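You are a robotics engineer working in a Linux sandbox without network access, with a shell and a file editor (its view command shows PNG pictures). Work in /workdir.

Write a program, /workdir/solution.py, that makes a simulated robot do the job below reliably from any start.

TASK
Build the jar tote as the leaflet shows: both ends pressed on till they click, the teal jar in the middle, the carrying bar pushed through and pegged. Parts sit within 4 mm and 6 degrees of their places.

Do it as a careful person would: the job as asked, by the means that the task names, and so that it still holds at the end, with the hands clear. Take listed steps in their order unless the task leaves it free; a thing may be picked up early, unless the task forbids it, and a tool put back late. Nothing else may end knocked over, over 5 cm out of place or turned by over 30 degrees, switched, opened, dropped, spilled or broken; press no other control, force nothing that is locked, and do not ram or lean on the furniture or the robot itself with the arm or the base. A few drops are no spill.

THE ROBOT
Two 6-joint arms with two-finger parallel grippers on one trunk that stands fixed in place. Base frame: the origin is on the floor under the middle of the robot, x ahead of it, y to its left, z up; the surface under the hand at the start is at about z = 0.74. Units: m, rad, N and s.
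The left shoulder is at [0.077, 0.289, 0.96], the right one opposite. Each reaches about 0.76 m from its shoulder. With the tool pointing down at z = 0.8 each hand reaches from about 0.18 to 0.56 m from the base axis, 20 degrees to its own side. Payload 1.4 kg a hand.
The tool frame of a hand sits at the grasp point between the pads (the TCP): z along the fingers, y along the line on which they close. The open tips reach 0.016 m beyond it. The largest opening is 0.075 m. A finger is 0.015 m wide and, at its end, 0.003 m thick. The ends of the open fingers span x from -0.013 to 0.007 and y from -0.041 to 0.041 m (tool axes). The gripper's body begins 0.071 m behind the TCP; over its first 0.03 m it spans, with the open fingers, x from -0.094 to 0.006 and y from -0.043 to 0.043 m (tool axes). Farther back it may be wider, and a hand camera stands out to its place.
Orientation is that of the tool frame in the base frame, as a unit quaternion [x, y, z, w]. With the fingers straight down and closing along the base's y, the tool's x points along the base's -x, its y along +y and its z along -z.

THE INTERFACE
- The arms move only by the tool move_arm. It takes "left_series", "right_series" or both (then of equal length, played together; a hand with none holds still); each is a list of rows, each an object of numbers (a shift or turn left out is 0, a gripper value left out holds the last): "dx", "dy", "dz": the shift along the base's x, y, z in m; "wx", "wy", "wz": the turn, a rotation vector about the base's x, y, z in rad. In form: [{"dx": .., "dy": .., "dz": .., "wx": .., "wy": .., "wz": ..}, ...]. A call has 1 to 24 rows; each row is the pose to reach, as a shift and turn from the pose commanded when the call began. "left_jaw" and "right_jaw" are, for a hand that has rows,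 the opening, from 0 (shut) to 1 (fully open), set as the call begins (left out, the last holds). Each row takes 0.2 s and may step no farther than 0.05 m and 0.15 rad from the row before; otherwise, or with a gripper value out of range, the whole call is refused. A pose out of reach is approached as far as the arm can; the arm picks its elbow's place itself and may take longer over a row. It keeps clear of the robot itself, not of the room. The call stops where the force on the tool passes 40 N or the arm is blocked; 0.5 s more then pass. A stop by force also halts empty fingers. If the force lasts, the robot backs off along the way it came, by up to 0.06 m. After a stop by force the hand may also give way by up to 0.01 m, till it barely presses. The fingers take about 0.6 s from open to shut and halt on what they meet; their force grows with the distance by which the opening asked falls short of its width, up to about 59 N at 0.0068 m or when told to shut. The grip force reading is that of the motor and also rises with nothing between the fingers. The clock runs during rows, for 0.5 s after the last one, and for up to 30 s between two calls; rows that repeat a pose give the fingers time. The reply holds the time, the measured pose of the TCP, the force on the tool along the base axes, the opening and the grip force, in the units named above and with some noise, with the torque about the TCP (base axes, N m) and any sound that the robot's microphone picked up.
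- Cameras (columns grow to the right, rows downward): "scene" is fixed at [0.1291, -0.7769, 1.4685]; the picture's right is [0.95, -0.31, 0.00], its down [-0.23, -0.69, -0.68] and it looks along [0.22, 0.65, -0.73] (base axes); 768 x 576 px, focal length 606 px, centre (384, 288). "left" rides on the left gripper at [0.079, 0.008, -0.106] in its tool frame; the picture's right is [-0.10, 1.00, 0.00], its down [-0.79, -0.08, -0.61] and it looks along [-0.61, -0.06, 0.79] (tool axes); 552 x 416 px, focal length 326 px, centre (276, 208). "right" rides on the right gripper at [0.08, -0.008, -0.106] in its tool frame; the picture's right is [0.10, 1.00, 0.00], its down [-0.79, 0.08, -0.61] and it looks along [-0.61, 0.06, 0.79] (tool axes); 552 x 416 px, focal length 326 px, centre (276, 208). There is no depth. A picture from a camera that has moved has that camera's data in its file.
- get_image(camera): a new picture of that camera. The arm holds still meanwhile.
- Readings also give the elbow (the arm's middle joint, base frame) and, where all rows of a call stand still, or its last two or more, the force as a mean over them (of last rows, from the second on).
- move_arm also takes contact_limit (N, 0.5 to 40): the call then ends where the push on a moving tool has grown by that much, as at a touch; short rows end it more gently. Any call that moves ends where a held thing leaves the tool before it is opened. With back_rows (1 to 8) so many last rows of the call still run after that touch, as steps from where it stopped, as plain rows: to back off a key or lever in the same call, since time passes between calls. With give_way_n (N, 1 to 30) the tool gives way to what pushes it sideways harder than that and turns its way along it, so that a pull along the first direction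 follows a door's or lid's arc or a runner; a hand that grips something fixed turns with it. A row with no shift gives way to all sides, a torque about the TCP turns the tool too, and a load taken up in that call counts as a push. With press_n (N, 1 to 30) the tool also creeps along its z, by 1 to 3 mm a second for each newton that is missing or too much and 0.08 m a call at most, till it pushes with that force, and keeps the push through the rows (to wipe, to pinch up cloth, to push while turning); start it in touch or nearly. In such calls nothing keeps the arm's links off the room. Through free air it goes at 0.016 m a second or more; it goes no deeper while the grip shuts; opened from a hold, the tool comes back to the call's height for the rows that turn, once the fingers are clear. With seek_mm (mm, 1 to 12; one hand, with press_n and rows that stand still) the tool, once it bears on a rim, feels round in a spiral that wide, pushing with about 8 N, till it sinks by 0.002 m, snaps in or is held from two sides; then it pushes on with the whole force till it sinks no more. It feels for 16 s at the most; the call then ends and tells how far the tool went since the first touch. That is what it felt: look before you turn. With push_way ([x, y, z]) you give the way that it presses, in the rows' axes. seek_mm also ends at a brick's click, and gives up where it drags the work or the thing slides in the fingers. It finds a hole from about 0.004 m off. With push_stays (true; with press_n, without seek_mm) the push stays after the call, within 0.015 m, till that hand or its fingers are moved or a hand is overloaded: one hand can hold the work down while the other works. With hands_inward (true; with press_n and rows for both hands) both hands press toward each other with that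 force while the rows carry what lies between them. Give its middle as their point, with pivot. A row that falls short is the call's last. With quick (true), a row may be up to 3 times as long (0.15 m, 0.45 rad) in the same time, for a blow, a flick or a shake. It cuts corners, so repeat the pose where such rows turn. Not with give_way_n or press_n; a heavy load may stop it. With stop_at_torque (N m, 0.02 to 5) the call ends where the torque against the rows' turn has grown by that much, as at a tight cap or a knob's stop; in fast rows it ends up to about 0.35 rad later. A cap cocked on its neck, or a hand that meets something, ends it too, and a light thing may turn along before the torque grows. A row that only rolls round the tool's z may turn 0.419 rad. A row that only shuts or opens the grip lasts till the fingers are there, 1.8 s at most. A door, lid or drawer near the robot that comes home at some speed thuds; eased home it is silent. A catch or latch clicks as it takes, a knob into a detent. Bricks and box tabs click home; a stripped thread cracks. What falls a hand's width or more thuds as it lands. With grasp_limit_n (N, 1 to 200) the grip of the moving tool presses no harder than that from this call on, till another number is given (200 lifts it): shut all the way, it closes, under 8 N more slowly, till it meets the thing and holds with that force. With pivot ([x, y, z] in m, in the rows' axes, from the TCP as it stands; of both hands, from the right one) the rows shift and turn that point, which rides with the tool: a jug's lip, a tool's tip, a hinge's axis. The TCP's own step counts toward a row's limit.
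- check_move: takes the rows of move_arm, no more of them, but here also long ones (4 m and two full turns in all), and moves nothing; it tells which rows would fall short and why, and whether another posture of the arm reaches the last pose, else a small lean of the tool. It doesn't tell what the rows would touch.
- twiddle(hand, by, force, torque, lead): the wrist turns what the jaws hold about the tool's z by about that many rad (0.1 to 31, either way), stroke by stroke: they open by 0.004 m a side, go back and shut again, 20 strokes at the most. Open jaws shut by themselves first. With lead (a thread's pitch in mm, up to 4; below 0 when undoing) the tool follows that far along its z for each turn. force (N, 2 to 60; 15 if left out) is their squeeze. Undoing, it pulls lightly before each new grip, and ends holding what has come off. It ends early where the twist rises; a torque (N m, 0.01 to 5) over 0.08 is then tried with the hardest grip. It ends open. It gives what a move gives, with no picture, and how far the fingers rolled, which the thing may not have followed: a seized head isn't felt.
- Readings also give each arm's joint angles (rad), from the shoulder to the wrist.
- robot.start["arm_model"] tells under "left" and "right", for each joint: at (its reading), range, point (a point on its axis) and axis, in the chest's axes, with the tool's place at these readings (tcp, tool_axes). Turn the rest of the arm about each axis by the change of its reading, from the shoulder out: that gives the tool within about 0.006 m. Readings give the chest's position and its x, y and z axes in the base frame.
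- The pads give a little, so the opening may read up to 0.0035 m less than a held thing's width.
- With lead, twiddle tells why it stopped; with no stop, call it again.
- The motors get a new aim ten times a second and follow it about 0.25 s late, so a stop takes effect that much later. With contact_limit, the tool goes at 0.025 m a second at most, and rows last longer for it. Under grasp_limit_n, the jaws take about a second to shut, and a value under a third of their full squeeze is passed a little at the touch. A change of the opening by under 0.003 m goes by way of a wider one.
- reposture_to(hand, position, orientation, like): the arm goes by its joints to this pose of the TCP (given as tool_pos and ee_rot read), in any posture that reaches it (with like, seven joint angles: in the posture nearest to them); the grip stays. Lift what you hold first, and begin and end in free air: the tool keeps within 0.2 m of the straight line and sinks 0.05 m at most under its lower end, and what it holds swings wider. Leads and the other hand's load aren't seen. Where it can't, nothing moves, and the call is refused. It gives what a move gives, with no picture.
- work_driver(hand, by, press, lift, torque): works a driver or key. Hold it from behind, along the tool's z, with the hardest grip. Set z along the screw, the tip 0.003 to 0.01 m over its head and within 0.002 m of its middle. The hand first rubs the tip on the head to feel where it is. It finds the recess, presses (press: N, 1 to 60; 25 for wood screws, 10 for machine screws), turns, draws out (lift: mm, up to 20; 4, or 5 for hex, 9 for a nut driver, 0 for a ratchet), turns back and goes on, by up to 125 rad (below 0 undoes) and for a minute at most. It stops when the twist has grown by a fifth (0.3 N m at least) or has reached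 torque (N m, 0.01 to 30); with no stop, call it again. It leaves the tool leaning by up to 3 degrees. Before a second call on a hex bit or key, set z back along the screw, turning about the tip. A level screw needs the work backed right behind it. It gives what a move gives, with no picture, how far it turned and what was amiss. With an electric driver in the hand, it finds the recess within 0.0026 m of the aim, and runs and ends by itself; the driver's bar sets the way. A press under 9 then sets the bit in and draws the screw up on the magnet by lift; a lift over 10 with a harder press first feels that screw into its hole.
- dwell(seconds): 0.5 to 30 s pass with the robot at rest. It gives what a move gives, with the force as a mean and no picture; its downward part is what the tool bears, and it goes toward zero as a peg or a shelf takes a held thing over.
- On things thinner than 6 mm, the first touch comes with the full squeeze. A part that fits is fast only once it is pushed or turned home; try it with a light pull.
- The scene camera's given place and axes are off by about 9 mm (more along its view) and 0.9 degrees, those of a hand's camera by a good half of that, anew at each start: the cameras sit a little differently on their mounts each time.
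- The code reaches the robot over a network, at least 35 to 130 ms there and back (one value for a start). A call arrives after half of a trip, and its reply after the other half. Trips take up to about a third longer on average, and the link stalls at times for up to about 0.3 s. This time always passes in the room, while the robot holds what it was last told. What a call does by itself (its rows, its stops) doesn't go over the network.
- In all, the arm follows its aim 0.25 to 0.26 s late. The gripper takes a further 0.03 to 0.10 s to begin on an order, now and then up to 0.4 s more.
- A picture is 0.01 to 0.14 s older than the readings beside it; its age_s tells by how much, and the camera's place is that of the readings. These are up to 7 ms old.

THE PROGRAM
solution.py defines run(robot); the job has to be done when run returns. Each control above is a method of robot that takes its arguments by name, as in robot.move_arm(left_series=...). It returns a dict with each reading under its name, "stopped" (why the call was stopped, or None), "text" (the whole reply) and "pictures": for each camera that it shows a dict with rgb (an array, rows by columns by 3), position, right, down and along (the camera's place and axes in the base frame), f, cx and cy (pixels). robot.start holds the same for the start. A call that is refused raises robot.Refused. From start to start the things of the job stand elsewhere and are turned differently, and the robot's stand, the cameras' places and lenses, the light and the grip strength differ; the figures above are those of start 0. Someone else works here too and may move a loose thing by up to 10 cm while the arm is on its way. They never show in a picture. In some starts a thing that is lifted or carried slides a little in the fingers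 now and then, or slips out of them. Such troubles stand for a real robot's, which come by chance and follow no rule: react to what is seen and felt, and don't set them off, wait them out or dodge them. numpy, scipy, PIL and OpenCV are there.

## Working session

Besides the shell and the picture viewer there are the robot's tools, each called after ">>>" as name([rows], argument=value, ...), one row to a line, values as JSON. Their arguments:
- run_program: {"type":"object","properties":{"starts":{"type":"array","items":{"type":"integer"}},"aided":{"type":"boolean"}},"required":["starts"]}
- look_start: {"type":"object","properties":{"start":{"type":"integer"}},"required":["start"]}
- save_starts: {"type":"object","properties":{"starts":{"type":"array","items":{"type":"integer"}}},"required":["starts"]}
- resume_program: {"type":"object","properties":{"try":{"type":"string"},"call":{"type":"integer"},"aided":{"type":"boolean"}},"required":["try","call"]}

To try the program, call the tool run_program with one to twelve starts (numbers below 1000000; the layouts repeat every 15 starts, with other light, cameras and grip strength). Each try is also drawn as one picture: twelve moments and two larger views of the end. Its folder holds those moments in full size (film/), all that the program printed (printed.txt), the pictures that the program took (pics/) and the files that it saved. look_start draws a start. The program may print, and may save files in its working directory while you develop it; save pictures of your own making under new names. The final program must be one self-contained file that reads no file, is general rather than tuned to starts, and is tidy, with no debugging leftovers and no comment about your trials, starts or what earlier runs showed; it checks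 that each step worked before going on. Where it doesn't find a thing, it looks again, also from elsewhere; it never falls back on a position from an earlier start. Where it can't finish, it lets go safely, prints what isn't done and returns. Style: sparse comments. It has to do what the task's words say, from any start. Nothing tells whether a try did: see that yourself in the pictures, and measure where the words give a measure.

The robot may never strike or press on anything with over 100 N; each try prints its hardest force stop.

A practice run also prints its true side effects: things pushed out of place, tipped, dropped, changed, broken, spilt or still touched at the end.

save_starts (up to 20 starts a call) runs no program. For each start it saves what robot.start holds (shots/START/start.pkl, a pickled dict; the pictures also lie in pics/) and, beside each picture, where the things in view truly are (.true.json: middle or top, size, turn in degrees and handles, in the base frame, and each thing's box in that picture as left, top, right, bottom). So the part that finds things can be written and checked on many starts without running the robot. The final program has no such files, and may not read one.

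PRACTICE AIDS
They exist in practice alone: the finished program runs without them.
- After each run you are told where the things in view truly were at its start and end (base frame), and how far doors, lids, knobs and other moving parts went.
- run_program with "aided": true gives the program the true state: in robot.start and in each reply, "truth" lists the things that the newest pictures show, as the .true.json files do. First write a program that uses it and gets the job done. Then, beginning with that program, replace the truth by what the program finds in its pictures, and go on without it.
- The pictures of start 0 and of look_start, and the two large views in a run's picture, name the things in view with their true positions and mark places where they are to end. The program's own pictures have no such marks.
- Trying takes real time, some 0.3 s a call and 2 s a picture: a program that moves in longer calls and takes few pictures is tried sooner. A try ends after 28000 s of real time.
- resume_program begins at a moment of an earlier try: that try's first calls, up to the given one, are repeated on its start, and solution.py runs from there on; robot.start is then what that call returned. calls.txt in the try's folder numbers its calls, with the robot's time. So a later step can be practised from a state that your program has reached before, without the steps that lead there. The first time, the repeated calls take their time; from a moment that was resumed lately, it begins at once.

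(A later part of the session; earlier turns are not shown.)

```bash
cd /workdir; cat src/i_skill.py
```

```text
# ---------------------------------------------------------------- taking and fitting

def unsure(spread, points, way):
    """The largest standard deviation that a spread of twists gives any of the points; along the way it counts less."""
    levers = (np.eye(3) - 0.7 * np.outer(way, way)) @ np.array([np.c_[np.eye(3), -skew(point)] for point in points])
    return np.sqrt(np.linalg.eigvalsh(levers @ spread @ levers.transpose(0, 2, 1)).max())


class Fitter:
    def __init__(self, world):
        self.world = world

    def glide(self, arm, goal, pace=0.012, **options):
        arm.drive(arm.straight(arm.pose(), goal, pace), **options)

    def settle(self, arm, goal, within=0.001):
        for _ in range(3):
            if norm(gap(arm.pose(), goal)[:3]) > within:
                self.glide(arm, goal)

    def confirm(self, arm, thing):
        before = inv(arm.pose()) @ thing.pose()
        if thing not in self.world.look(arm.camera, thing):
            thing.misses += 2
            raise Trouble(f"the {thing.kind} is not where it was")
        change = gap(before, inv(arm.pose()) @ thing.pose())
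        trace('confirm', change)
        if norm(carry(before, thing.shape.middle) - carry(inv(arm.pose()), thing.middle())) > 0.01:
            raise Trouble(f"the {thing.kind} has shifted")

    def clasp(self, arm, thing, grasp):
        world = self.world

        def tool(back=0.0, above=0.0):
            return shifted(thing.pose() @ grasp.take @ pose(-back * EZ), above * EZ)

        if world.other(arm).held is not thing:
            world.park(world.other(arm))
        world.go(arm, arm.solve(tool(BACK, ABOVE)), jaw=grasp.opening)
        self.confirm(arm, thing)
        self.glide(arm, tool(BACK))
        self.confirm(arm, thing)
        self.glide(arm, tool(), 0.006)
        self.settle(arm, tool(), 0.0015)
        trace('at grasp', gap(tool(), arm.pose()))
        arm.grip(0)
        trace('width', arm.opening)
        if abs(arm.opening + 0.001 - grasp.width) > 0.004:
            arm.grip(grasp.opening)
            self.glide(arm, tool(BACK))
            raise Trouble(f"the fingers missed the {thing.kind}")

    def pick(self, arm, thing, grasp):
        lift = 0.045 if thing.parent is None else 0.07
        self.clasp(arm, thing, grasp)
        self.seize(arm, thing, grasp)
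        if thing.site is None:
            self.glide(arm, shifted(arm.pose(), lift * EZ), 0.008, free=False)
        self.world.look(arm.camera, thing)

    def seize(self, arm, thing, grasp):
        """The fingers have shut on a thing, which centres and squares it between them."""
        belief = self.world.belief
        belief.attach(thing, arm)
        arm.held = thing
        expected = inv(grasp.hold)
        if grasp.tip:
            thing.place = expected
        frame = np.linalg.solve(thing.sway(), adjoint(arm.pose() @ pose(PAD)))
        belief.loosen(thing.slot, frame * doubt((0.5, 3, 4 if grasp.tip else 0.5), (4, 0.7, 4)))
        there = adjoint(pose(-PAD))
        information = there.T @ np.diag(np.array([0, 1, 0, 1, 0, 1]) / doubt(0.25, 0.5) ** 2) @ there
        belief.learn(thing, arm, expected, information)

    def release(self, arm, base):
        """Lets go, opening as wide as there is room for, and takes the hand clear."""
        world, thing = self.world, arm.held
        path = arm.straight(arm.pose(), shifted(arm.pose(), ABOVE * way_out(arm.pose())), 0.006)
        room = world.clearance(arm, path, arm.opening + 0.016, [thing]).min()
        arm.grip(arm.opening + np.clip(2 * room + 0.012, 0.007, 0.016))
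        arm.held = None
        world.belief.attach(thing, base)
        world.belief.loosen(thing.slot, doubt(1, 1))
        self.glide(arm, shifted(arm.pose(), ABOVE * way_out(arm.pose())), 0.006)

    def hand_over(self, giver, sites):
        world, thing, taker = self.world, giver.held, self.world.other(giver)
        cost, q, grasp, turn = passing(world, giver, thing, inv(thing.place), giver.opening, sites)
        trace('pass', cost, grasp and carry(grasp.hold, PAD) / MM)
        if np.isinf(cost):
            return self.set_down(giver)
        world.park(taker)
        world.go(giver, q)
        world.look(giver.camera, thing)
        thing.place = thing.place @ turn
        self.clasp(taker, thing, grasp)
        giver.grip(giver.opening + 0.016)
        giver.held = None
        self.seize(taker, thing, grasp)
        self.glide(giver, giver.pose() @ pose(-(BACK + ABOVE) * EZ), 0.008)
        world.park(giver)
        world.look(taker.camera, thing)

    def set_down(self, arm):
        """Lays the thing in a hand on a free spot of the table."""
        world, thing, count = self.world, arm.held, 3000
        rests, rng = RESTS[thing.kind][::-1 if thing.kind in HOLDERS else 1], world.rng
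        ways = rng.integers(len(rests), size=count)
        spots = rng.uniform((0.27, -0.42, TABLE + 0.003, -np.pi), (0.56, 0.38, TABLE + 0.003, np.pi), (count, 4))
        places = np.array([flat(*spot) @ rests[way] for spot, way in zip(spots, ways)])
        tools = places @ rng.choice(ALIKE[thing.kind], count) @ inv(thing.place)
        costs = strain(world, arm, moving(tools, 0, ABOVE * EZ, ABOVE * way_out(tools)), arm.opening + 0.016, [])
        costs += 6 * ways + 10 * abs(spots[:, 1])
        for best in np.argsort(costs)[:np.isfinite(costs).sum()]:
            q, other = arm.solve(shifted(tools[best], 0.015 * EZ)), world.other(arm)
            if (carry(places[best], thing.shape.probes)[:, 0].min() > 0.24
                    and world.clearance(arm, q[None], arm.opening, load=thing, moved={other: other.rest}) > 0.017):
                world.park(other)
                world.go(arm, arm.solve(shifted(tools[best], ABOVE * EZ)))
                world.look(arm.camera, thing)
                self.glide(arm, tools[best], 0.006, free=False)
                return self.release(arm, None)
        raise Trouble(f"no free spot for the {thing.kind}")

    def telling(self, camera, eye, thing, apart):
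        """The information on a thing's twist about the base origin that a picture from eye would give."""
        shape, T, blockers = self.world.stage(thing, eye, self.world.robot_parts(camera, eye), apart)
        outline = camera.lens.outline(shape, T, blockers)
        if outline.rim.sum() < 20:
            return np.zeros((6, 6))
        slopes = camera.lens.slopes(outline, T) @ adjoint(inv(eye))
        return slopes.T * camera.lens.trust(outline, T) @ slopes

    def watch(self, watcher, thing, base, points, way, sweep):
        """Takes a free hand's camera to where it best tells how a thing lies to a base, clear of the other's sweep."""
        world, rng = self.world, self.world.rng
        arm, count = world.other(watcher), 3000
        turn, rise, far, roll = rng.uniform((-np.pi, 0.1, 0.11, -2.5), (np.pi, 1.2, 0.33, 2.5), (count, 4)).T
        targets = rng.dirichlet(np.ones(len(points)), count) @ points
        eyes = targets + far[:, None] * np.c_[np.cos(turn) * np.cos(rise), np.sin(turn) * np.cos(rise), np.sin(rise)]
        q = watcher.solve(world.aimed(watcher, eyes, targets + rng.normal(size=(count, 3)) * 0.12 * far[:, None], roll))
        q = q[watcher.room(q) > 0.08][:400]
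        for joints in sweep:
            if len(q):
                q = q[world.clearance(watcher, q, watcher.opening, lofty=True, moved={arm: joints}) > 0.018]
        H = world.belief.sway(thing) - world.belief.sway(base)
        around = adjoint(pose(points.mean(0)))
        spread = H @ world.belief.P @ H.T + (around * doubt(0.6, 0.2) ** 2) @ around.T
        loose = np.linalg.inv((around * doubt(3, 0.5) ** 2) @ around.T)
        scores = []
        for T in watcher.tool(q[:50]):
            held, fixed = (self.telling(watcher.camera, T @ watcher.camera.place, each, [thing]) for each in (thing, base))
            between = held @ np.linalg.solve(held + fixed + loose, fixed + loose)
            scores.append(unsure(np.linalg.solve(np.eye(6) + spread @ between, spread), points, way))
        trace('watch', len(q), np.sort(scores)[:4] / MM)
        for best in np.argsort(scores)[:3]:
            if world.route(watcher, q[best], watcher.opening) is not None:
                world.go(watcher, q[best])
                return watcher.camera
        return None

    def examine(self, watcher, part, *others):
        """Looks at a part of the tote, and at others that show, from where it is best seen."""
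        floor, = self.world.all("floor")
        points = carry(part.pose(), part.shape.probes[:2])
        self.watch(watcher, part, floor, points, 0 * EZ, [self.world.other(watcher).joints()])
        return part in self.world.look(watcher.camera, part, floor, *others)


class Insertion:
    """Takes the thing in a hand to its site and into it."""

    def __init__(self, fitter, arm, site):
        self.fitter, self.world, self.arm, self.site, self.thing = fitter, fitter.world, arm, site, arm.held
        if self.thing.site is None:
            turn = inv(ALIKE[site.kind][placing(self.world, arm, site).argmin()])
        else:
            turn = straightening(site.kind, inv(site.pose()) @ self.thing.pose())
        self.thing.place = self.thing.place @ turn
        self.planned, self.watcher, self.seen = inv(self.thing.place), None, set()
        self.floor, = self.world.all("floor")
        self.gates = self.world.all("end") if site.kind == "bar" else []

    def tool(self, step):
        """Where the tool must be for the thing to be at a step of its way in."""
        spin = yaw_of((self.planned @ self.thing.place)[:3, 0]) if self.thing.kind in ROUND else 0
        return self.site.pose() @ step @ flat(0, 0, 0, spin) @ inv(self.thing.place)

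    def aside(self):
        return norm(np.cross(self.site.miss(self.thing, self.site.ready), self.site.way)).max()

    def lag(self, step):
        return (self.site.miss(self.thing, step) @ self.site.way).max()

    def doubt(self):
        base = self.site.base
        keys = carry(inv(base.pose()) @ self.thing.pose(), self.site.keys)
        return unsure(self.world.belief.spread(self.thing, base), keys, self.site.place[:3, :3] @ self.site.way)

    def rocked(self):
        """How far, at its hole, an end leans at the most."""
        return max((0.146 * abs(end.place[0, 2]) for end in self.gates), default=0)

    def tell(self, word, step):
        trace('  ', word, (self.site.miss(self.thing, step) / MM).round(1).tolist(), 'tilt', (rotvec((inv(self.site.pose() @ step) @ self.thing.pose())[:3, :3]) / DEG).round(1),
              'sd %.2f' % (self.doubt() / MM), [round(e.place[0, 2] * 146, 1) for e in self.gates] or '', 'F', np.round(self.arm.reply[self.arm.hand + '_force'], 1))

    def look(self, camera=None):
        camera = camera or self.watcher or self.arm.camera
        self.seen.update(self.world.look(camera, self.thing, self.site.base, *self.gates))

    def run(self):
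        arm, site, glide = self.arm, self.site, self.fitter.glide
        if self.thing.site is None:
            self.world.go(arm, arm.solve(self.tool(site.hover)))
        self.look(arm.camera)
        self.tell('hover', site.hover)
        self.check()
        glide(arm, self.tool(site.backed(0.009)))
        for attempt in range(6):
            self.look()
            self.post_watcher(attempt)
            self.tell('high', site.backed(0.009))
            self.line_up()
            if self.enter():
                return self.let_go()
            glide(arm, self.tool(site.backed(0.009)), 0.004, free=False)
            self.unsettle()
            self.look(arm.camera)
        raise Trouble(f"the {site.name} does not go in")

    def check(self):
        for thing in (self.thing, self.site.base, self.floor):
            if thing.misses > 1:
                raise Trouble(f"the {thing.kind} is not where it was")

    def post_watcher(self, failures):
        """While it is unsure how the thing lies to its site, the other hand looks from new sides."""
        site, last = self.site, self.site.stages[-1][-1]
        for views in range(3):
            unseen = any(thing.misses or thing not in self.seen for thing in (self.thing, site.base))
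            if unseen or self.doubt() > 0.85 * site.play * (1 + views / 5) or (failures % 2 and not views):
                sweep = self.arm.solve(np.array([self.tool(site.hover), self.tool(last), 
                                                 shifted(self.tool(last), ABOVE * way_out(self.tool(last)))]))
                self.watcher = self.fitter.watch(self.world.other(self.arm), self.thing, site.base, carry(site.pose() @ site.ready, site.keys),
                                                 site.pose()[:3, :3] @ site.way, sweep) or self.watcher
                self.look()
                self.tell('view', site.backed(0.009))
        self.check()
        if not self.seen >= {self.thing, site.base}:
            raise Trouble(f"the {site.name} cannot be seen going in")

    def line_up(self):
        arm, site = self.arm, self.site
        for stroke in range(6):
            if stroke:
                self.fitter.glide(arm, self.tool(site.backed(0.005)), 0.004)
            self.fitter.glide(arm, self.tool(site.ready), 0.003)
            self.tell('near', site.ready)
            if self.aside() < site.play * (1 + stroke / 4):
                self.look()
                self.tell('seen', site.ready)
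                if self.aside() < site.play * (1 + stroke / 4):
                    return

    def enter(self):
        """Feeds the thing in, stage by stage; False if it is held up on the way."""
        arm, last = self.arm, self.site.ready
        arm.heard = ""
        for stage in self.site.stages:
            steps, last = [last] + stage, stage[-1]
            path = [arm.straight(self.tool(a), self.tool(b), max(0.002, norm(gap(a, b)[:3]) / 10)) for a, b in zip(steps, stage)]
            arm.drive(np.concatenate(path), free=False)
            self.tell('in', last)
            if self.site.kind == "end":
                return self.press()
            self.unsettle(gap(steps[0], last)[:3])
            self.look()
            self.tell('seen', last)
            if self.lag(last) > 0.0042 or self.rocked() > 0.0045 or self.site.base.misses or self.thing.misses:
                return False
        return True

    def press(self):
        goal = self.tool(np.eye(4))
        point, last = carry(goal, PAD), 0
        for force in (4, 8, 12, 16):
            pushes = np.outer(np.linspace(last, force, 4)[1:], np.r_[-EZ, np.cross(point, -EZ)])
            self.arm.drive(np.repeat(self.arm.solve(goal)[None], 3, 0), pushes, free=False)
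            self.tell('press %d' % force, np.eye(4))
            last = force
            if "snap" in self.arm.heard:
                return True
        return False

    def unsettle(self, stroke=np.zeros(3)):
        """A touch may have shifted the floor, mostly along the stroke, and the bar that lies loose in it."""
        along = self.site.pose()[:3, :3] @ stroke * (1, 1, 0)
        along = np.r_[unit(along) * min(0.4 * norm(along), 0.004), 0, 0, 0]
        self.world.belief.loosen(self.floor.slot, np.c_[np.diag(doubt((1, 1, 0), (0, 0, 0.4))), along])
        for end in self.gates:
            self.world.belief.loosen(end.slot, self.world.slack(end) / 4)
        if self.site.base is not self.floor:
            self.world.belief.loosen(self.site.base.slot, doubt((1.5, 0.4, 0.2), (0.5, 0.05, 0.1)))

    def let_go(self):
        """Leaves the part in its seat, and sees that it stays there."""
        world, arm, thing = self.world, self.arm, self.thing
        self.fitter.glide(arm, arm.pose(), free=False)
        self.fitter.release(arm, self.floor)
        world.seat(thing, self.site)
        self.unsettle()
        self.seen.clear()
        for camera in filter(None, (arm.camera, self.watcher)):
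            self.look(camera)
        for watcher in (arm, world.other(arm)):
            if thing.misses or thing not in self.seen:
                self.seen.add(self.fitter.examine(watcher, thing, *self.gates) and thing)
        trace('left', self.site.offset(thing), thing.misses, thing in self.seen)
        if thing.misses > 1:
            world.forget(thing)
            raise Trouble(f"the {thing.kind} did not stay in its place")
        if thing.kind != "bar" and not self.site.holds(thing):
            thing.site = None
            raise Trouble(f"the {thing.kind} does not sit well")
```

```bash
cd /workdir; cat src/j_job.py; cat dev/harness.py dev/x_main.py dev/build.py dev/sub.py dev/env.sh dev/key.sh
```

```text
# ---------------------------------------------------------------- the job

class Job:
    def __init__(self, robot):
        self.world = World(robot)
        self.scout, self.fitter = Scout(self.world), Fitter(self.world)
        self.setbacks = self.tries_held = self.known = 0
        self.nearest = self.world.arms[1]

    def steps(self):
        """The leaflet's steps from where the bar has got to; of the sites in one step any may come first."""
        world = self.world
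        floor, = world.all("floor")
        left = np.sign(floor.place[1, 0])
        steps = [[end_site(floor, side)] for side in (-left, left)]
        steps += [[slat_site(floor, side, level) for side in (-1, 1)] for level in (0, 1)]
        steps += [[jar_site(floor, side)] for side in (left, 0, -left)]
        bar, = [bar for bar in world.all("bar") if bar.site] or [None]
        pegs = [peg for peg in world.all("peg") if peg.site]
        if bar is None:
            return steps + [[bar_site(floor, turn, 0) for turn in (0, np.pi)]]
        if bar.site.name != "bar":
            return steps + [[bar_site(floor, yaw_of(bar.site.place[:3, 0]), 1)]]
        if bar.parent is not floor or not bar.site.holds(bar, (3.5 if pegs[1:] else 2.5) * MM):
            return steps + [[bar_site(floor, np.pi * any(peg.place[0, 3] > 0 for peg in pegs), 2)]]
        return steps + [[peg_site(bar, side)] for side in (left, -left)]

    def open_steps(self):
        goals = np.array([part.site.goal[:3, 3] for part in self.world.things if part.site and part.kind != "bar"] + [EZ])
        steps = [[site for site in step if norm(goals - site.goal[:3, 3]).min() > MM] for step in self.steps()]
        return [step for step in steps if step]

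    def options(self, site, things):
        """The cheapest way for each hand to bring each of the things to a site; setbacks vary the choice."""
        world, grasps, found = self.world, GRASPS[site.kind], []
        own = np.array([grasp.cost for grasp in grasps]) + world.rng.uniform(0, self.setbacks, len(grasps))
        for arm in world.arms:
            put = leaving(world, arm, site, np.array([grasp.hold for grasp in grasps]),
                          np.array([grasp.width for grasp in grasps]), [thing for thing in things if thing.parent])
            for thing in things:
                if thing.site:
                    thing.place = thing.place @ straightening(site.kind, inv(site.pose()) @ thing.pose())
                costs = own[:, None] + taking(world, arm, thing, thing.pose(), grasps)
                costs += put if thing.site else put.min(1, keepdims=True)
                best, turn = np.unravel_index(costs.argmin(), costs.shape)
                found.append((costs.min(), arm, thing, grasps[best], ALIKE[site.kind][turn]))
        return found

    def detours(self, sites, things):
        """Ways to take one of the things so that it can then be passed to the other hand, or else laid down."""
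        world, grasps, found = self.world, GRASPS[sites[0].kind], []
        for arm, thing in itertools.product(world.arms, things):
            costs = taking(world, arm, thing, thing.pose(), grasps) + world.rng.uniform(0, 1, (len(grasps), 1))
            for best in np.argsort(costs.min(1))[:min(np.isfinite(costs.min(1)).sum(), 8)]:
                grasp = grasps[best]
                cost = costs[best].min() + min(passing(world, arm, thing, grasp.hold, grasp.width, sites)[0], 30)
                found.append((cost + grasp.cost / 2, arm, thing, grasp, ALIKE[thing.kind][costs[best].argmin()]))
        return found

    def astray(self, thing):
        """Whether a part lies askew, or in the tote."""
        floor, = self.world.all("floor")
        level = abs(thing.pose()[2, :3]).max() > 0.998 and lowest(thing.shape, thing.pose()) < TABLE + 0.01
        inside = (abs(carry(inv(floor.pose()) @ thing.pose(), thing.shape.probes)[:, :2]) < (0.13, 0.055)).all(1).any()
        return inside or not level

    def fetch(self, sites):
        """Takes a part for one of the sites in hand, first of all one that is astray."""
        kind = sites[0].kind
        things = [thing for thing in self.world.all(kind) if thing.site is None or kind == "bar"]
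        if not things:
            self.scout.search(self.world.arms[1], 3)
            raise Trouble(f"no {kind} was in sight")
        things = list(filter(self.astray, things)) or things
        plans = [plan for site in sites for plan in self.options(site, things)]
        if min(plan[0] for plan in plans) > 9 and not things[0].site:
            plans += self.detours(sites, things)
        cost, arm, thing, grasp, turn = min(plans, key=lambda plan: plan[0])
        trace('plan', sites[0].name, cost, arm.hand, carry(grasp.hold, PAD) / MM, grasp.hold[:3, 2], 'tip', grasp.tip)
        if np.isinf(cost):
            raise Trouble(f"no hand can take the {kind}")
        thing.place = thing.place @ turn
        self.tries_held = 0
        self.fitter.pick(arm, thing, grasp)
        trace('hold', gap(inv(grasp.hold), thing.place))

    def fill(self, sites):
        arm, = [arm for arm in self.world.arms if arm.held] or [None]
        if arm is None:
            return self.fetch(sites)
        loose = arm.held.site is None
        self.tries_held += 1
        if loose and (self.tries_held > 3 or arm.held.kind != sites[0].kind):
            return self.fitter.set_down(arm)
        costs = [placing(self.world, arm, site).min() for site in sites]
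        if loose and np.isinf(min(costs)):
            return self.fitter.hand_over(arm, sites)
        Insertion(self.fitter, arm, sites[np.argmin(costs)]).run()
        self.setbacks = 0

    def take_stock(self):
        """Looks for what has left a hand or its place."""
        world = self.world
        lost = [thing for thing in world.things if thing.parent is None and thing.misses > 1]
        lost = lost or [thing for thing in world.things if thing.parent in world.things and thing.misses > 3]
        for arm in world.arms:
            if arm.held and arm.opening < 0.004:
                thing, arm.held = arm.held, None
                world.belief.attach(thing, thing.site and thing.site.base)
                world.belief.loosen(thing.slot, world.slack(thing))
                lost += [] if thing.site else [thing]
        for thing in lost:
            trace('lost', thing.kind, thing.middle())
            self.nearest = world.arms[int(thing.middle()[1] < 0)]
            world.lose(thing)
        if lost or len(world.things) < self.known or not world.all("floor"):
            self.known = len(world.things) + len(lost)
            self.scout.search(self.nearest, 3)
        self.known = len(world.things)
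        if not world.all("floor"):
            raise Trouble("the floor is not in sight")

    def inspect(self):
        """Looks the finished tote over from both sides."""
        world = self.world
        for arm in world.arms:
            world.park(world.other(arm))
            self.fitter.examine(arm, *world.all("bar"), *world.all("end"), *world.all("peg"))
        trace('final', *[part.site.offset(part) for part in world.things if part.site])

    def advance(self):
        """Does the next thing that is to be done; True once nothing is left."""
        self.take_stock()
        steps = self.open_steps()
        if steps:
            self.fill(steps[0])
            return False
        self.inspect()
        return not self.open_steps()

    def prepare(self):
        for arm in self.world.arms:
            self.world.see_fingers(arm, View(self.world.robot.start["pictures"][arm.hand], arm.camera.table))
        self.scout.survey()
        if self.scout.lacking():
            self.scout.search(self.world.arms[1], 2)

    def withdraw(self, arm):
        if arm.held and arm.held.site:
            insertion = Insertion(self.fitter, arm, arm.held.site)
            self.fitter.glide(arm, insertion.tool(np.eye(4)), 0.005, free=False)
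            insertion.let_go()
        elif arm.held:
            self.fitter.set_down(arm)
        self.world.park(arm)

    def undone(self):
        if not self.world.all("floor"):
            return ["floor"]
        names = [site.name for step in self.open_steps() for site in step[:2 if step[0].kind == "slat" else 1]]
        names += ["peg"] * 2 * any("bar" in name for name in names)
        return names + [part.site.name for part in self.world.things
                        if part.site and part.kind != "bar" and not part.site.holds(part, 4 * MM)]
"development wrapper: counts calls, logs looks, writes checkpoints"
import core,pickle,time,os,numpy as np
from core import *
np.set_printoptions(precision=2,suppress=True,linewidth=200)
U6=np.repeat([MM,DEG],3)
class Bot:
    def __init__(s,r): s.r=r; s.start=r.start; s.Refused=r.Refused; s.n=0; s.last=r.start; s.t=r.start.get('time',0)
    def __getstate__(s): return dict(n=s.n)
    def __setstate__(s,d): s.__dict__.update(d)
    def __getattr__(s,name):
        if name.startswith('_'): raise AttributeError(name)
        def call(**a):
            r=getattr(s.r,name)(**a); s.n+=1; s.last=r; s.t=r.get('time',s.t)
            if name!='get_image':
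                extra=[l for l in r.get('text','').split('\n') if l.split(':')[0] not in r and l.strip() and 'joints allow' not in l]
                new={k:r[k] for k in r if not k.startswith(('left','right','chest')) and k not in ('time','stopped','text','truth','pictures')}
                if r.get('stopped') or extra or new: say('   >>',r.get('stopped') or '',r.get('heard') or new,extra or '')
            return r
        return call
B=None; LOG=None
def say(*a):
    out=[]
    for x in a:
        if isinstance(x,np.ndarray) and x.shape==(6,): x=np.round(x/U6,1)
        if isinstance(x,float): x='%.4g'%x
        out.append(str(x))
    if out[0] in ('TROUBLE','UNDONE','CRASH'): print(B.n,*[o[:90] if out[0]!='CRASH' else o for o in out],flush=True)
    with open('live.txt','a') as f: print('[%d t%.0f c%.0f]'%(B.n,B.t,time.process_time()),*out,file=f)
core.trace=say
_check=World.check
def check(w,view,camera,things,focus=()):
    e0=inv(camera.pose()); before={t:e0@t.pose() for t in w.things}; m={t:t.misses for t in w.things}
    seen=_check(w,view,camera,things,focus); e=camera.pose()
    p=B.last['pictures'][camera.name]
    pickle.dump(dict(n=B.n,cam=camera.name,jpg=cv2.imencode('.png',p['rgb'],[cv2.IMWRITE_PNG_COMPRESSION,1])[1],f=p['f'],cx=p['cx'],cy=p['cy'],eye=e,truth=B.last.get('truth'),
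        things=[(t.kind,before.get(t),inv(e)@t.pose(),'+' if t in seen else '-' if t.misses>m[t] else '?' if t in things else ' ',t in focus) for t in w.things],
        arms=[(a.opening,inv(e)@a.pose()) for a in w.arms],balls=w.robot_parts(camera,e)[1]),LOG); LOG.flush()
    if focus and len(focus)<5: say('look',camera.name,' '.join(t.kind[:3]+('+' if t in seen else '-' if t.misses>m[t] else '?')+'*'*(t in focus)+('%.2f/%.1f/%d'%t.score if getattr(t,'score',None) else '') for t in things if t in focus or getattr(t,'score',None)))
    for t in things: t.score=None
    return seen
World.check=check
_drive=Arm.drive
def drive(a,path,push=None,free=True,jaw=None):
    r0=a.read.copy(); aim0=a.aim.copy(); q0=a.joints().copy(); tr=a.trail.copy(); ok=_drive(a,path,push,free,jaw)
    with open('drives.pkl','ab') as f: pickle.dump(dict(n=B.n,h=a.hand,q0=q0,r0=r0,aim0=aim0,path=path,push=push,free=free,ok=ok,aim=a.aim,read=a.read,q=a.joints(),held=a.held and a.held.kind,trail=tr,F=a.reply[a.hand+'_force']),f)
    return ok
Arm.drive=drive
DROP=None
_go=World.go
def go(w,arm,goal,jaw=None):
    if arm.held and DROP and DROP(arm.held):
        way=w.route(arm,goal,arm.opening)
        if way is not None:
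            path=np.concatenate([arm.line(a,b,last=0.008) for a,b in zip(way[:-1],way[1:])]); k=int(np.random.default_rng(B.n).integers(3,min(len(path),26)))
            arm.drive(path[:k]); say('DROP',arm.held.kind,k,len(path),arm.held.middle()); arm.grip(arm.opening+.012); arm.grip(0); raise Trouble('dev drop')
    return _go(w,arm,goal,jaw)
World.go=go
def truth_of(kind):
    key={'slat':'slat','end':'tote end','bar':'bar','jar':'jar','teal jar':'jar','peg':'turned'}.get(kind,kind)
    return [t for t in B.last.get('truth') or [] if key in t['name']]
def begin(robot):
    "returns the saved state when resumed"
    global B,LOG
    LOG=open('looks.pkl','wb')
    if robot.start.get('time',1)>0:
        bot,state=pickle.load(open(open('/workdir/dev/resume.txt').read().strip(),'rb')); n=bot.n; bot.__init__(robot); bot.n=n; B=bot
        return B,state
    B=Bot(robot); return B,None
class P(pickle.Pickler):
    def reducer_override(s,o):
        if isinstance(o,Shape):
            for k,v in SHAPES.items():
                if v is o: return shape_of,(k,)
        return NotImplemented
def shape_of(k): return SHAPES[k]
def checkpoint(state,w,label=''):
    for a in w.arms: a.reply={k:v for k,v in a.reply.items() if k!='pictures'}
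    with open('ck%d.pkl'%B.n,'wb') as f: P(f).dump((B,state))
    say('== checkpoint',label)
import sys; sys.path.insert(0,'/workdir/dev')
from harness import *
import resource,traceback
def run(robot):
    bot,J=begin(robot)
    if J is None:
        J=Job(bot); J.prepare(); w=J.world; say('lacking',J.scout.lacking(),w.wall,w.leaflet); checkpoint(J,w)
    w=J.world; troubles=0
    for n in range(60):
        try:
            if J.advance(): break
        except Trouble as e:
            say('TROUBLE',e); J.setbacks+=1; troubles+=1
            if troubles>=LIMIT: break
        except Exception: say('CRASH',traceback.format_exc()); break
        checkpoint(J,w,n)
    for arm in w.arms:
        try: J.withdraw(arm)
        except Trouble as e: say('TROUBLE',e)
    say('UNDONE',J.undone(),'troubles',troubles,'MB',resource.getrusage(0).ru_maxrss//1000)
LIMIT=6
import glob,sys
def text(upto='z'):
    return "\n".join(open(f).read().rstrip('\n')+"\n\n" for f in sorted(glob.glob('/workdir/src/*.py')) if f.split('/')[-1][0]<=upto).replace('\n\n\n\n','\n\n\n').rstrip('\n')+'\n'
if __name__=='__main__':
    t=text()
    open('/workdir/dev/core.py','w').write(t)
    for f in sys.argv[1:]: t+='\n\n'+open(f).read()
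    open('/workdir/solution.py','w').write(t)
    print(t.count('\n'),'lines')
def sub(f,a,b):
    f=f if f.startswith('/') else '/workdir/src/'+f
    s=open(f).read(); assert s.count(a)==1,(f,s.count(a),a); open(f,'w').write(s.replace(a,b))
def between(f,a,b,new):
    f=f if f.startswith('/') else '/workdir/src/'+f
    s=open(f).read(); assert s.count(a)==1,(f,s.count(a),a); i=s.index(a); j=s.index(b,i+1) if b else len(s); open(f,'w').write(s[:i]+new+s[j:])
export OMP_NUM_THREADS=1 OPENBLAS_NUM_THREADS=1 MALLOC_MMAP_THRESHOLD_=1000000000 MALLOC_TRIM_THRESHOLD_=2000000000
export PYTHONPATH=/workdir/dev:$PYTHONPATH
for r in "$@"; do echo "== $r"; grep -E "plan |TROUBLE|>>|lost|lacking|CRASH|UNDONE|\] left" /workdir/runs/$r/printed.txt | grep -v "'heard': 'snap'" | sed -E 's/ t[0-9]+ c[0-9]+//; s/ +/ /g' | cut -c1-${W:-170} | uniq -f1; done
```

```bash
cd /workdir; cat src/d_view.py; cat dev/t_self.py; cat dev/x_self.py; cat dev/feas.py
```

```text
# ---------------------------------------------------------------- pictures

# Log colours are mixed into a magenta-green tone, a blue-orange tone and a brightness.
TONES = np.array([[1, -1.75, 0.75], [-0.75, -0.25, 1], [0, 1, 0]], np.float32)
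# Each paint's tones against the table's, then how far they stray.
PAINTS = np.array([(0, 0, -0.1, 0.07, 0.09, 1.6), (0.37, -0.35, -0.6, 0.11, 0.22, 1.0),
                   (0.2, -0.43, -0.1, 0.09, 0.22, 1.1), (0.22, -0.03, 0.4, 0.12, 0.2, 0.9),
                   (0.24, 0, -0.1, 0.1, 0.17, 0.9), (-0.35, 0.45, -0.4, 0.2, 0.25, 1.2),
                   (0.26, 0.08, -0.9, 0.1, 0.17, 0.8)], np.float32)
GRID = np.dstack(np.meshgrid(np.arange(0.2, 0.9, 0.01), np.arange(-0.5, 0.75, 0.01), TABLE))


def likeness(tones, paint):
    miss = ((tones - PAINTS[paint, :3]) / PAINTS[paint, 3:]) ** 2
    return 1 / (1 + (miss[..., 0] + miss[..., 1] + miss[..., 2]) ** 3)


def camera_pose(picture):
    axes = np.c_[picture["right"], picture["down"], picture["along"]]
    return pose(picture["position"], Rotation.from_matrix(axes).as_matrix())


class Lens:
    """Sees shapes, given in the camera's frame, past the solids and balls that stand in the way."""

    def __init__(self, picture):
        self.f = picture["f"]
        self.centre = np.array([picture["cx"], picture["cy"]]) - 0.5
        self.size = np.array(picture["rgb"].shape[1::-1])

    def project(self, X):
        return X[..., :2] * (self.f / np.maximum(X[..., 2:], 1e-3)) + self.centre

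    def rays(self, u):
        return np.c_[(u - self.centre) / self.f, np.ones(len(u))]

    def frames(self, X, border=4):
        u = self.project(X)
        return (X[..., 2] > 0.03) & (u > border).all(-1) & (u < self.size - 1 - border).all(-1)

    def sees(self, X, blockers):
        solids, balls = blockers
        seen = self.frames(X)
        for shape, T, grow in solids:
            if seen.any():
                back = inv(T)
                seen[seen] = ~shape.hides(back[:3, 3], carry(back, X[seen]), grow)
        if len(balls) and seen.any():
            depth = norm(X[seen])[:, None]
            along = np.clip(X[seen] / depth @ balls[:, :3].T, 0, depth)
            closest = along ** 2 - 2 * along * (X[seen] / depth @ balls[:, :3].T) + norm(balls[:, :3]) ** 2
            seen[seen] = (closest > balls[:, 3] ** 2).all(1)
        return seen

    def outline(self, shape, T, blockers, spacing=3.0):
        """Points along the visible edges, with the way that leads outward in the picture."""
        sight = inv(T)[:3, 3] - shape.start
        left, right = (sight * shape.left).sum(1) > 0, (sight * shape.right).sum(1) > 0
        a, d = carry(T, shape.start), shape.step @ T[:3, :3].T
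        shown = ((left != right) | (shape.sharp & left)) & self.frames(a + d / 2, -30)
        length = np.minimum(norm(self.project(a + d) - self.project(a)), 80) * shown
        count = np.diff(np.floor(np.cumsum(np.r_[0, length]) / spacing)).astype(int)
        edge = np.repeat(np.arange(len(count)), count)
        share = (np.arange(len(edge)) - np.repeat(np.cumsum(count) - count, count) + 0.5) / count[edge]
        points = shape.start[edge] + share[:, None] * shape.step[edge]
        seen = self.sees(carry(T, points), (blockers[0] + [(shape, T, -0.3 * MM)], blockers[1]))
        edge, points = edge[seen], points[seen]
        across, rim, bevel = unit(np.cross(a[edge], d[edge])), (left != right)[edge], shape.bevel[edge]
        outward = shape.left[edge] + shape.right[edge]
        across *= np.where((across @ T[:3, :3] * outward).sum(1) < 0, -1, 1)[:, None]
        bulge = np.where(rim[:, None], across @ T[:3, :3], unit(outward))
        points += bevel[:, None] * (bulge - outward)
        return Outline(points, unit(across[:, :2]), shape.paint[edge], rim, shape.group[edge], bevel)

    def whole(self, shape, T):
        """How many rim points a shape would have with nothing in the way and no frame."""
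        sight = inv(T)[:3, 3] - shape.start
        rim = ((sight * shape.left).sum(1) > 0) != ((sight * shape.right).sum(1) > 0)
        rim[rim] = ~shape.hides(inv(T)[:3, 3], (shape.start + shape.step / 2)[rim], -0.3 * MM)
        ends = self.project(carry(T, np.array([shape.start, shape.start + shape.step])[:, rim]))
        return norm(ends[1] - ends[0]).sum() / 3 + 1

    def slopes(self, outline, T):
        """How far each point moves along its normal, in pixels, for a twist of the shape."""
        X = carry(T, outline.points)
        way = np.c_[outline.normal, -(outline.normal * X[:, :2]).sum(1) / X[:, 2]] * self.f / X[:, 2:]
        return np.c_[way, np.cross(X, way)]

    def trust(self, outline, T):
        """One over each point's variance; the points of one edge share part of their error."""
        vague = 0.08 * MM + outline.bevel * np.where(outline.rim, 0.05, 0.5)
        shared = np.hypot(0.15, vague * self.f / carry(T, outline.points)[:, 2])
        crowd = np.bincount(outline.group)[outline.group]
        return np.where(outline.rim, 1, 0.4) / (0.4 ** 2 + crowd * shared ** 2)


Outline = namedtuple("Outline", "points normal paint rim group bevel")
Sighting = namedtuple("Sighting", "pose information pull support colour count", defaults=(0, 0, 0, 0, 0))


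def tones_of(rgb):
    return cv2.transform(cv2.log(rgb + 8), TONES)


def table_tone(picture):
    """The tones of the table, which is the greenest wide thing in the middle of the work area."""
    lens, X = Lens(picture), carry(inv(camera_pose(picture)), GRID[15:85, 4:36])
    columns, rows = lens.project(X[lens.frames(X)]).astype(int).T
    tones = tones_of(cv2.blur(picture["rgb"].astype(np.float32), (3, 3)))[rows, columns]
    return np.median(tones[tones[:, 0] < np.percentile(tones[:, 0], 15) + 0.07], 0)


class View(Lens):
    def __init__(self, picture, table):
        super().__init__(picture)
        self.rgb = cv2.GaussianBlur(picture["rgb"].astype(np.float32), (0, 0), 0.6)
        self.tones = tones_of(self.rgb) - table
        sample = self.tones[::4, ::4].reshape(-1, 3)
        green = (abs(sample) < (0.07, 0.12, 1)).all(1)
        if green.mean() > 0.1:
            self.tones -= np.clip(np.median(sample[green], 0), (-0.03, -0.03, -0.3), (0.03, 0.03, 0.3))
        self.covered = np.zeros(self.size[::-1], np.uint8)
        self.maps = {}

    def sample(self, image, u):
        flat_u = u.reshape(len(u), -1, 2).astype(np.float32)
        found = cv2.remap(image, flat_u, None, cv2.INTER_LINEAR, borderMode=cv2.BORDER_REPLICATE)
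        return found.reshape(u.shape[:-1] + image.shape[2:])

    def silhouette(self, solids, balls=np.zeros((0, 4))):
        mask = np.zeros(self.size[::-1], np.uint8)
        for shape, T, _ in solids:
            for points, _ in shape.lumps:
                X = carry(T, points)
                if X[:, 2].min() > 0.015:
                    cv2.fillConvexPoly(mask, cv2.convexHull(self.project(X).astype(np.int32)), 1)
        for ball in balls[balls[:, 2] > 1.2 * balls[:, 3]]:
            radius = self.f * ball[3] * norm(ball[:3]) / ball[2] ** 2
            cv2.circle(mask, tuple(int(c) for c in self.project(ball[:3])), int(radius), 1, -1)
        return cv2.dilate(mask, np.ones((5, 5)))

    def paint_map(self, paint, blur):
        """Half-size map of a paint; what the robot covers, and the frame, count as undecided."""
        if (paint, blur) not in self.maps:
            if blur:
                found = cv2.GaussianBlur(self.paint_map(paint, 0), (0, 0), blur / 2)
            else:
                found = np.where(self.covered[::2, ::2], np.float32(0.3), likeness(self.tones[::2, ::2], paint))
            found[[0, -1]] = found[:, [0, -1]] = 0.3
            self.maps[paint, blur] = found
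        return self.maps[paint, blur]

    def painted(self, u, paints, blur):
        """How well each pixel place shows the paint of its column."""
        shown = np.zeros(u.shape[:2], np.float32)
        for paint in np.unique(paints):
            shown[:, paints == paint] = self.sample(self.paint_map(paint, blur), u[:, paints == paint] / 2)
        return shown

    def faces(self, shape, T, blockers, most=250):
        X = carry(T, shape.dots)
        front = np.nonzero((shape.normals @ T[:3, :3].T * X).sum(1) < -0.2 * norm(X))[0]
        front = front[self.frames(X[front])][:most]
        return front[self.sees(X[front], (blockers[0] + [(shape, T, -0.3 * MM)], blockers[1]))]

    def search(self, shape, T, spread, blockers, rng):
        """The pose within the spread that best fills the shape with its paints and no more."""
        root = np.linalg.cholesky(spread + 1e-12 * np.eye(6))
        mean, scatter, first = np.zeros(6), 1.5 * np.eye(6), T
        for blur, tries in ((8, 600), (8, 250), (4, 200), (4, 200), (2, 150), (2, 150), (1, 150)):
            if blur != 1 and tries != 250:
                outline, faces = self.outline(shape, T, blockers, 5), self.faces(shape, T, blockers, 60)
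                rim = rng.permutation(np.nonzero(outline.rim)[0])[:90]
                if len(rim) < 6 or len(faces) < 3:
                    return T
                X = carry(first, np.r_[outline.points[rim], shape.dots[faces]])
                normal, paints = outline.normal[rim], outline.paint[rim]
            draws = mean + rng.standard_normal((tries, 6)) @ np.linalg.cholesky(scatter).T
            v, w = np.hsplit(draws @ root.T, 2)
            u = self.project(X @ Rotation.from_rotvec(w).as_matrix().transpose(0, 2, 1)
                             + (v + np.cross(w, v) / 2)[:, None])
            edge, off = u[:, :len(rim)], (1 + 0.6 * blur) * normal
            score = (self.painted(u[:, len(rim):], shape.dot_paint[faces], blur).mean(1) - 0.002 * (draws ** 2).sum(1)
                     + (self.painted(edge - off, paints, blur) - 1.5 * self.painted(edge + off, paints, blur)).mean(1))
            best = draws[np.argsort(-score)[:16]]
            mean, scatter = best[:6].mean(0), 1.3 * np.cov(best.T) + 0.15 * scatter
            T = screw(root @ mean) @ first
        return T

    def edges(self, u, outline, reach):
        """The three likeliest edges along each point's normal: their offsets and weights."""
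        offsets = np.arange(-reach - 2, reach + 2.1, 0.5)
        line = u[:, None] + offsets[:, None] * outline.normal[:, None]
        aside = outline.normal[:, None, ::-1] * (1, -1)
        profile = sum(self.sample(self.rgb, line + k * aside) for k in (-1, 0, 1)) / 3
        slope = norm(profile[:, 5:-3] - profile[:, 3:-5])
        contrast = slope / (profile[:, 4:-4].mean(2) + 40)
        alike = likeness(self.sample(self.tones, line), outline.paint[:, None])
        inner, outer = alike[:, :-8], alike[:, 8:]
        fitting = np.where(outline.rim[:, None], inner * (1 - 0.5 * outer), inner * outer)
        weight = np.clip((contrast - 0.015) / 0.06, 0, 1) * (0.25 + 0.75 * fitting)
        before, peak, after = slope[:, :-2], slope[:, 1:-1], slope[:, 2:]
        weight = weight[:, 1:-1] * (peak > before) * (peak >= after)
        exact = offsets[5:-5] + 0.25 * (before - after) / np.minimum(before - 2 * peak + after, -1e-6)
        best = np.argsort(-weight, 1)[:, :3]
        return np.take_along_axis(exact, best, 1), np.take_along_axis(weight, best, 1)

    def align(self, shape, T, expected, spread, blockers):
        """Lays the shape's edges on the picture's, starting from T."""
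        for reach, widths in ((5, (2.5, 2, 1.5, 1.2, 1)), (2.5, (0.9, 0.7, 0.7, 0.6))):
            outline = self.outline(shape, T, blockers)
            if outline.rim.sum() < 8:
                return Sighting(T)
            u, trust = self.project(carry(T, outline.points)), self.trust(outline, T)
            offsets, weights = self.edges(u, outline, reach)
            for width in widths:
                misses = offsets - ((self.project(carry(T, outline.points)) - u) * outline.normal).sum(1)[:, None]
                odds = weights * np.exp(-0.5 * (misses / width) ** 2)
                share = odds / (odds.sum(1, keepdims=True) + 0.12)
                slopes = self.slopes(outline, T)
                information = slopes.T * (trust * share.sum(1)) @ slopes
                pull = slopes.T @ (trust * (share * misses).sum(1))
                step = np.linalg.solve(np.eye(6) + spread @ information, spread @ pull - unscrew(T @ inv(expected)))
                T = screw(step) @ T
        faces = self.faces(shape, T, blockers)
        colour = 0.5
        if len(faces) > 5:
            paints = shape.dot_paint[faces]
            alike = likeness(self.sample(self.tones, self.project(carry(T, shape.dots[faces]))), paints)
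            counts = np.bincount(paints)
            colour = np.exp(np.average(np.log((np.bincount(paints, alike) + 0.5) / (counts + 1)), weights=counts ** 0.5))
        support = share.sum(1)[outline.rim].mean() / 0.85
        return Sighting(T, information, pull - information @ step, support, colour, outline.rim.sum())

    def find(self, shape, expected, spread, blockers, rng, within=None):
        """The best fit within the spread; within says that it is known to so many pixels."""
        outline = self.outline(shape, expected, blockers, 8)
        if outline.rim.sum() < 4:
            return Sighting(expected)
        slopes = self.slopes(outline, expected)
        squares = slopes.T @ slopes / len(slopes)
        scope = spread if within is None else np.linalg.solve(np.eye(6) + spread @ squares / within ** 2, spread)
        found = self.align(shape, expected, expected, spread, blockers)
        if np.trace(squares @ scope) > 2 ** 2:
            start = self.search(shape, expected, (scope + scope.T) / 2, blockers, rng)
            other = self.align(shape, start, expected, spread, blockers)
            if other.support + other.colour > found.support + found.colour and other.count > 0.5 * found.count:
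                found = other
        return found

    def guesses(self, shape, rest, eye, seeds, rng):
        """Places on the table, best first, where a shape lying at rest would show as the seed pixels do."""
        dots, normals = carry(rest, shape.dots[:60]), shape.normals[:60] @ rest[:3, :3].T
        up = normals[:, 2] > -0.5
        dots, normals, paints = dots[up], normals[up], shape.dot_paint[:60][up]
        corners = carry(rest, shape.corners)
        low, high = corners.min(0), corners.max(0)
        shares = np.linspace(low, high, 6)
        halo = np.array([(x, y, 0, -1) for x, y in itertools.product(shares[:, 0], low[1:2])]
                        + [(x, high[1], 0, 1) for x in shares[:, 0]]
                        + [(x, y, way, 0) for x, way in ((low[0], -1), (high[0], 1)) for y in shares[1::3, 1]])
        outward = halo[:, 2:] @ (1, 1j)
        halo = halo[:, :2] @ (1, 1j) + 0.006 * outward
        back, overhead = inv(eye), eye[0, 3] + 1j * eye[1, 3]

        def pixels(xy, z):
            return self.project(carry(back, np.dstack([xy.real, xy.imag, np.broadcast_to(TABLE + z, xy.shape)])))

        def rate(at, yaw, blur):
            turn = np.exp(1j * yaw)[:, None]
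            xy, ring = at[:, None] + turn * (dots[:, :2] @ (1, 1j)), at[:, None] + turn * halo
            facing = (((overhead - xy) * (turn * (normals[:, :2] @ (1, 1j))).conj()).real
                      + (eye[2, 3] - TABLE - dots[:, 2]) * normals[:, 2]) > 0.15 * abs(overhead - xy)
            behind = ((ring - overhead) * (turn * outward).conj()).real > 0
            inside = (self.painted(pixels(xy, dots[:, 2]), paints, blur) * facing).sum(1) / (facing.sum(1) + 0.1)
            return inside * (0.4 + self.painted(pixels(ring, min(high[2], 0.06) * behind), np.full(len(halo), GREEN), blur).mean(1))

        main = np.bincount(paints[dots[:, 2] < 0.045]).argmax()
        odds = (self.paint_map(main, 2) ** 2 * seeds[::2, ::2]).ravel().astype(float)
        if odds.sum() < 4:
            return []
        count = 3000 if shape.radius > 0.05 else 1000
        rows, columns = np.divmod(rng.choice(len(odds), count, p=odds / odds.sum()), seeds[::2, ::2].shape[1])
        rays = self.rays(2.0 * np.c_[columns, rows]) @ eye[:3, :3].T
        dot, yaw = dots[rng.choice(np.nonzero(paints == main)[0], count)], rng.uniform(-np.pi, np.pi, count)
        at = (overhead + rays[:, :2] @ (1, 1j) * (TABLE + dot[:, 2] - eye[2, 3]) / rays[:, 2]
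              - np.exp(1j * yaw) * (dot[:, :2] @ (1, 1j)))
        for blur, step in ((4, 0.1), (4, 0.06), (2, 0.04), (2, 0.02), (2, 0)):
            score, best = rate(at, yaw, blur), []
            while len(best) < 10 and score.max() > 0.12:
                best.append(score.argmax())
                score[abs(at - at[best[-1]]) + 0.3 * shape.radius * abs(wrap(yaw - yaw[best[-1]], np.pi)) < 0.025] = 0
            if not best or not step:
                return [flat(at[i].real, at[i].imag, TABLE, yaw[i]) @ rest for i in best]
            jolt = rng.normal(size=(3, 50, len(best))) * step * (np.arange(50) > 0)[:, None]
            sizes = high - low + 0.04
            at = (at[best] + np.exp(1j * yaw[best]) * (jolt[0] * sizes[0] + 1j * jolt[1] * sizes[1])).ravel()
            yaw = (yaw[best] + jolt[2] * 0.08 / shape.radius).ravel()
from dv import *
import re,collections
D=pickle.load(open('/workdir/runs/027_start4/checks.pkl','rb'))
class R_: start=start(4)
w=World(R_)
for a in w.arms: a.errors[:]=0
why=collections.Counter(); ok=[]; bad=[]
def feats(a,q,oq,op):
    b=a.balls(q,op); o=w.other(a).balls(oq[None],op)[0]
    own=norm(b[:,ARM_BALLS:,None,:3]-b[:,None,:6,:3])-b[:,ARM_BALLS:,None,3]-b[:,None,:6,3]
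    fore=norm(b[:,ARM_BALLS:,None,:3]-b[:,None,6:11,:3])-b[:,ARM_BALLS:,None,3]-b[:,None,6:11,3]
    oth=norm(b[:,:,None,:3]-o[:,:3])-b[:,:,None,3]-o[:,3]
    pole=norm(b[...,:2]-(-.04,0))-b[...,3]-.028
    plat=PLATFORM.distance(b[:,6:,:3].reshape(-1,3)-TABLE*EZ).reshape(len(q),-1)-b[:,6:,3]
    return np.c_[own.min((1,2)),fore.min((1,2)),oth.min((1,2)),pole.min(1),plat.min(1)]*1e3,own.reshape(len(q),-1).argmin(1),pole.argmin(1),oth.reshape(len(q),-1).argmin(1),len(o)
for h,path,oq,op,text in D:
    a=w.arms[h=='right']; m=re.search(r'\(row (\d+): ([^;]*)',text); k=int(m[1])-1 if m else 24; why[m[2] if m else 'ok']+=1
    f,io,ip,it,n=feats(a,path,oq,op)
    ok+=list(f[:k])
    if m and 'joint' not in m[2]: bad.append((m[2][-12:],h[0],f[k].round(),divmod(io[k],6),ip[k],divmod(it[k],n),path[k]))
print(why); ok=np.array(ok); print(len(ok),np.percentile(ok,[0,.2,1,3],axis=0).round())
for b in sorted(bad,key=lambda b:(b[0],b[2][0]))[::3]: print(*[str(x).replace('np.int64','') for x in b])
import sys; sys.path.insert(0,'/workdir/dev')
from harness import *
def run(robot):
    bot,_=begin(robot); w=World(bot); L,R=w.arms; rng=np.random.default_rng(0); out=[]
    def to(a,q): a.drive(a.line(a.joints(),np.array(q)),free=False)
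    def check(a,q):
        o=a.chain.tool(a.aim); path=np.linspace(a.aim,q,25)[1:]; T=a.chain.tool(path); rows=[gap(o,t) for t in T]
        if max(norm(r[3:]) for r in rows)>2.9: return
        try: r=bot.r.check_move(**{a.hand+'_series':[dict(zip(ROW,map(float,x))) for x in rows]})
        except bot.Refused as e: return
        out.append((a.hand,path,w.other(a).read.copy(),a.opening,r['text']))
    to(L,L.rest); to(R,R.rest)
    for a,oq in ((L,None),(R,None),(R,[-0.864, 0.4, -0.016, -0.502, 0.277, 1.719]),(R,[-0.6, 0.2, 0.1, -1.0, -0.3, 0]),(L,[0.868, 0.3, 0.2, -1.2, 0.187, 0.181])):
        b=w.other(a)
        if oq: to(a,a.rest); to(b,oq)
        s=1 if a is R else -1
        for i in range(110):
            q=rng.uniform((-.3,-.6,0 if oq else .3,-1.6,-1.1,-1.9),(1.7,.7,1.35,-.1,1.1,1.9)); q[0]*=s
            if oq: q[0]=s*rng.uniform(.6,1.7); q[2]*=.6
            check(a,q)
    pickle.dump(out,open('checks.pkl','wb'))
from t2 import *
def setup(st):
    import os
    R=Replay(runs(st)); w=World(R); T=alltruth(st); c=f'/workdir/dev/cache/bounds{st}.json'
    if not os.path.exists(c):
        os.makedirs('/workdir/dev/cache',exist_ok=True); sc=Scout(w); log=R.log; pics=[i for i,l in enumerate(log) if l[0]=='get_image']
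        for arm in w.arms: w.see_fingers(arm,View(R.start['pictures'][arm.hand],arm.camera.table))
        for k in (2,3,1,0,6,5,4,10,9,8,13,12,11):
            i=pics[k]
            for arm in w.arms:
                h=arm.hand; r=([R.start]+[l[2] for l in log[:i] if l[0]=='move_arm' and h+'_series' in l[1]])[-1]
                arm.opening=r[h+'_grip_width']; arm.note(pose(r[h+'_tool_pos'],Rotation.from_quat(r[h+'_ee_rot']).as_matrix()))
            R.i=i; sc.scan({'scene':w.scene,'left':w.arms[0].camera,'right':w.arms[1].camera}[log[i][1]['camera']])
        sc.bounds(); json.dump([w.wall,w.leaflet,[(t.kind,t.pose().tolist()) for t in w.things]],open(c,'w')); w=World(R)
    w.wall,w.leaflet,things=json.load(open(c))
    for k,P in things: w.add(k,np.array(P),doubt((1,1,.2),(0,0,.6)))
    for arm in w.arms: arm.read=arm.rest.copy(); arm.now=None; arm.opening=.02
    return w
def desc(g): 
    return 'p%s w%.0f lean%.0f tip%.0f'%(np.round(carry(g.hold,PAD)/MM).astype(int).tolist(),g.width/MM,np.degrees(np.arccos(-g.hold[2,2]))*np.sign(g.hold[2,0]+1e-9),norm(gap(g.hold,g.take)[3:])/DEG)
if __name__=='__main__':
  for st in map(int,sys.argv[1:]):
    w=setup(st); J=Job.__new__(Job); J.world=w; J.setbacks=0; t0=time.process_time(); out=[]; f=w.all('floor')[0]
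    while True:
        steps=J.open_steps()
        if not steps: break
        k=steps[0][0].kind; things=[t for t in w.all(k) if t.site is None or k=='bar']
        c,arm,th,g,turn,site=min((e+(s,) for s in steps[0] for e in J.options(s,things)),key=lambda e:e[0])
        out.append('%s %.1f %s'%(k[:3],c,arm.hand[0])+(' '+desc(g) if c>4 or k=='bar' else ''))
        th.site=site; th.parent=f; th.place=site.goal.copy()
    print(st,'yaw %.0f'%np.degrees(yaw_of(f.place[:3,0])),f.place[:2,3].round(2),' | '.join(out),'cpu %.0f'%(time.process_time()-t0),flush=True)
```

```bash
cd /workdir; grep -h "out of reach" runs/024_start*/live.txt | cut -c1-400 | head -20; grep -h ">>" runs/024_start*/live.txt | grep -v "snap\|out of reach" | cut -c1-300 | head -20; ls runs | tail -12; df -h /workdir | tail -1
```

```text
[247 t494 c74]    >>  {'the right wrist leant on something, up to 4 N': ''} 
[331 t700 c85]    >> stopped in row 4 (right hand): the force on the tool passed its limit at 41 N (the readings are from after the stop); the commanded pose is now the measured one {'stops so far': '1, the hardest at 41 N', 'stopped in row 4 (right hand)': 'the force on the tool passed its limit at
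[332 t705 c86]    >>  {'stops so far': '1, the hardest at 41 N'} 
[333 t709 c86]    >>  {'stops so far': '1, the hardest at 41 N'} 
[334 t710 c86]    >>  {'stops so far': '1, the hardest at 41 N'} 
[336 t715 c86]    >>  {'stops so far': '1, the hardest at 41 N'} 
[337 t719 c86]    >>  {'stops so far': '1, the hardest at 41 N'} 
[338 t723 c86]    >>  {'stops so far': '1, the hardest at 41 N'} 
[340 t728 c86]    >>  {'stops so far': '1, the hardest at 41 N'} 
[341 t732 c86]    >>  {'stops so far': '1, the hardest at 41 N'} 
[342 t737 c86]    >>  {'stops so far': '1, the hardest at 41 N'} 
[343 t742 c86]    >>  {'stops so far': '1, the hardest at 41 N'} 
[344 t746 c86]    >>  {'stops so far': '1, the hardest at 41 N'} 
[345 t751 c86]    >>  {'stops so far': '1, the hardest at 41 N'} 
[346 t756 c86]    >>  {'stops so far': '1, the hardest at 41 N'} 
[347 t760 c86]    >>  {'stops so far': '1, the hardest at 41 N'} 
[348 t765 c86]    >>  {'stops so far': '1, the hardest at 41 N'} 
[349 t769 c86]    >>  {'stops so far': '1, the hardest at 41 N'} 
[350 t774 c86]    >>  {'stops so far': '1, the hardest at 41 N'} 
[351 t778 c86]    >>  {'stops so far': '1, the hardest at 41 N'} 
023_start8
024_start1
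024_start10
024_start12
024_start2
024_start4
024_start6
024_start7
024_start9
025_start4
026_start4
027_start4
/dev/vda        252G  4.1G   78G   6% /
```

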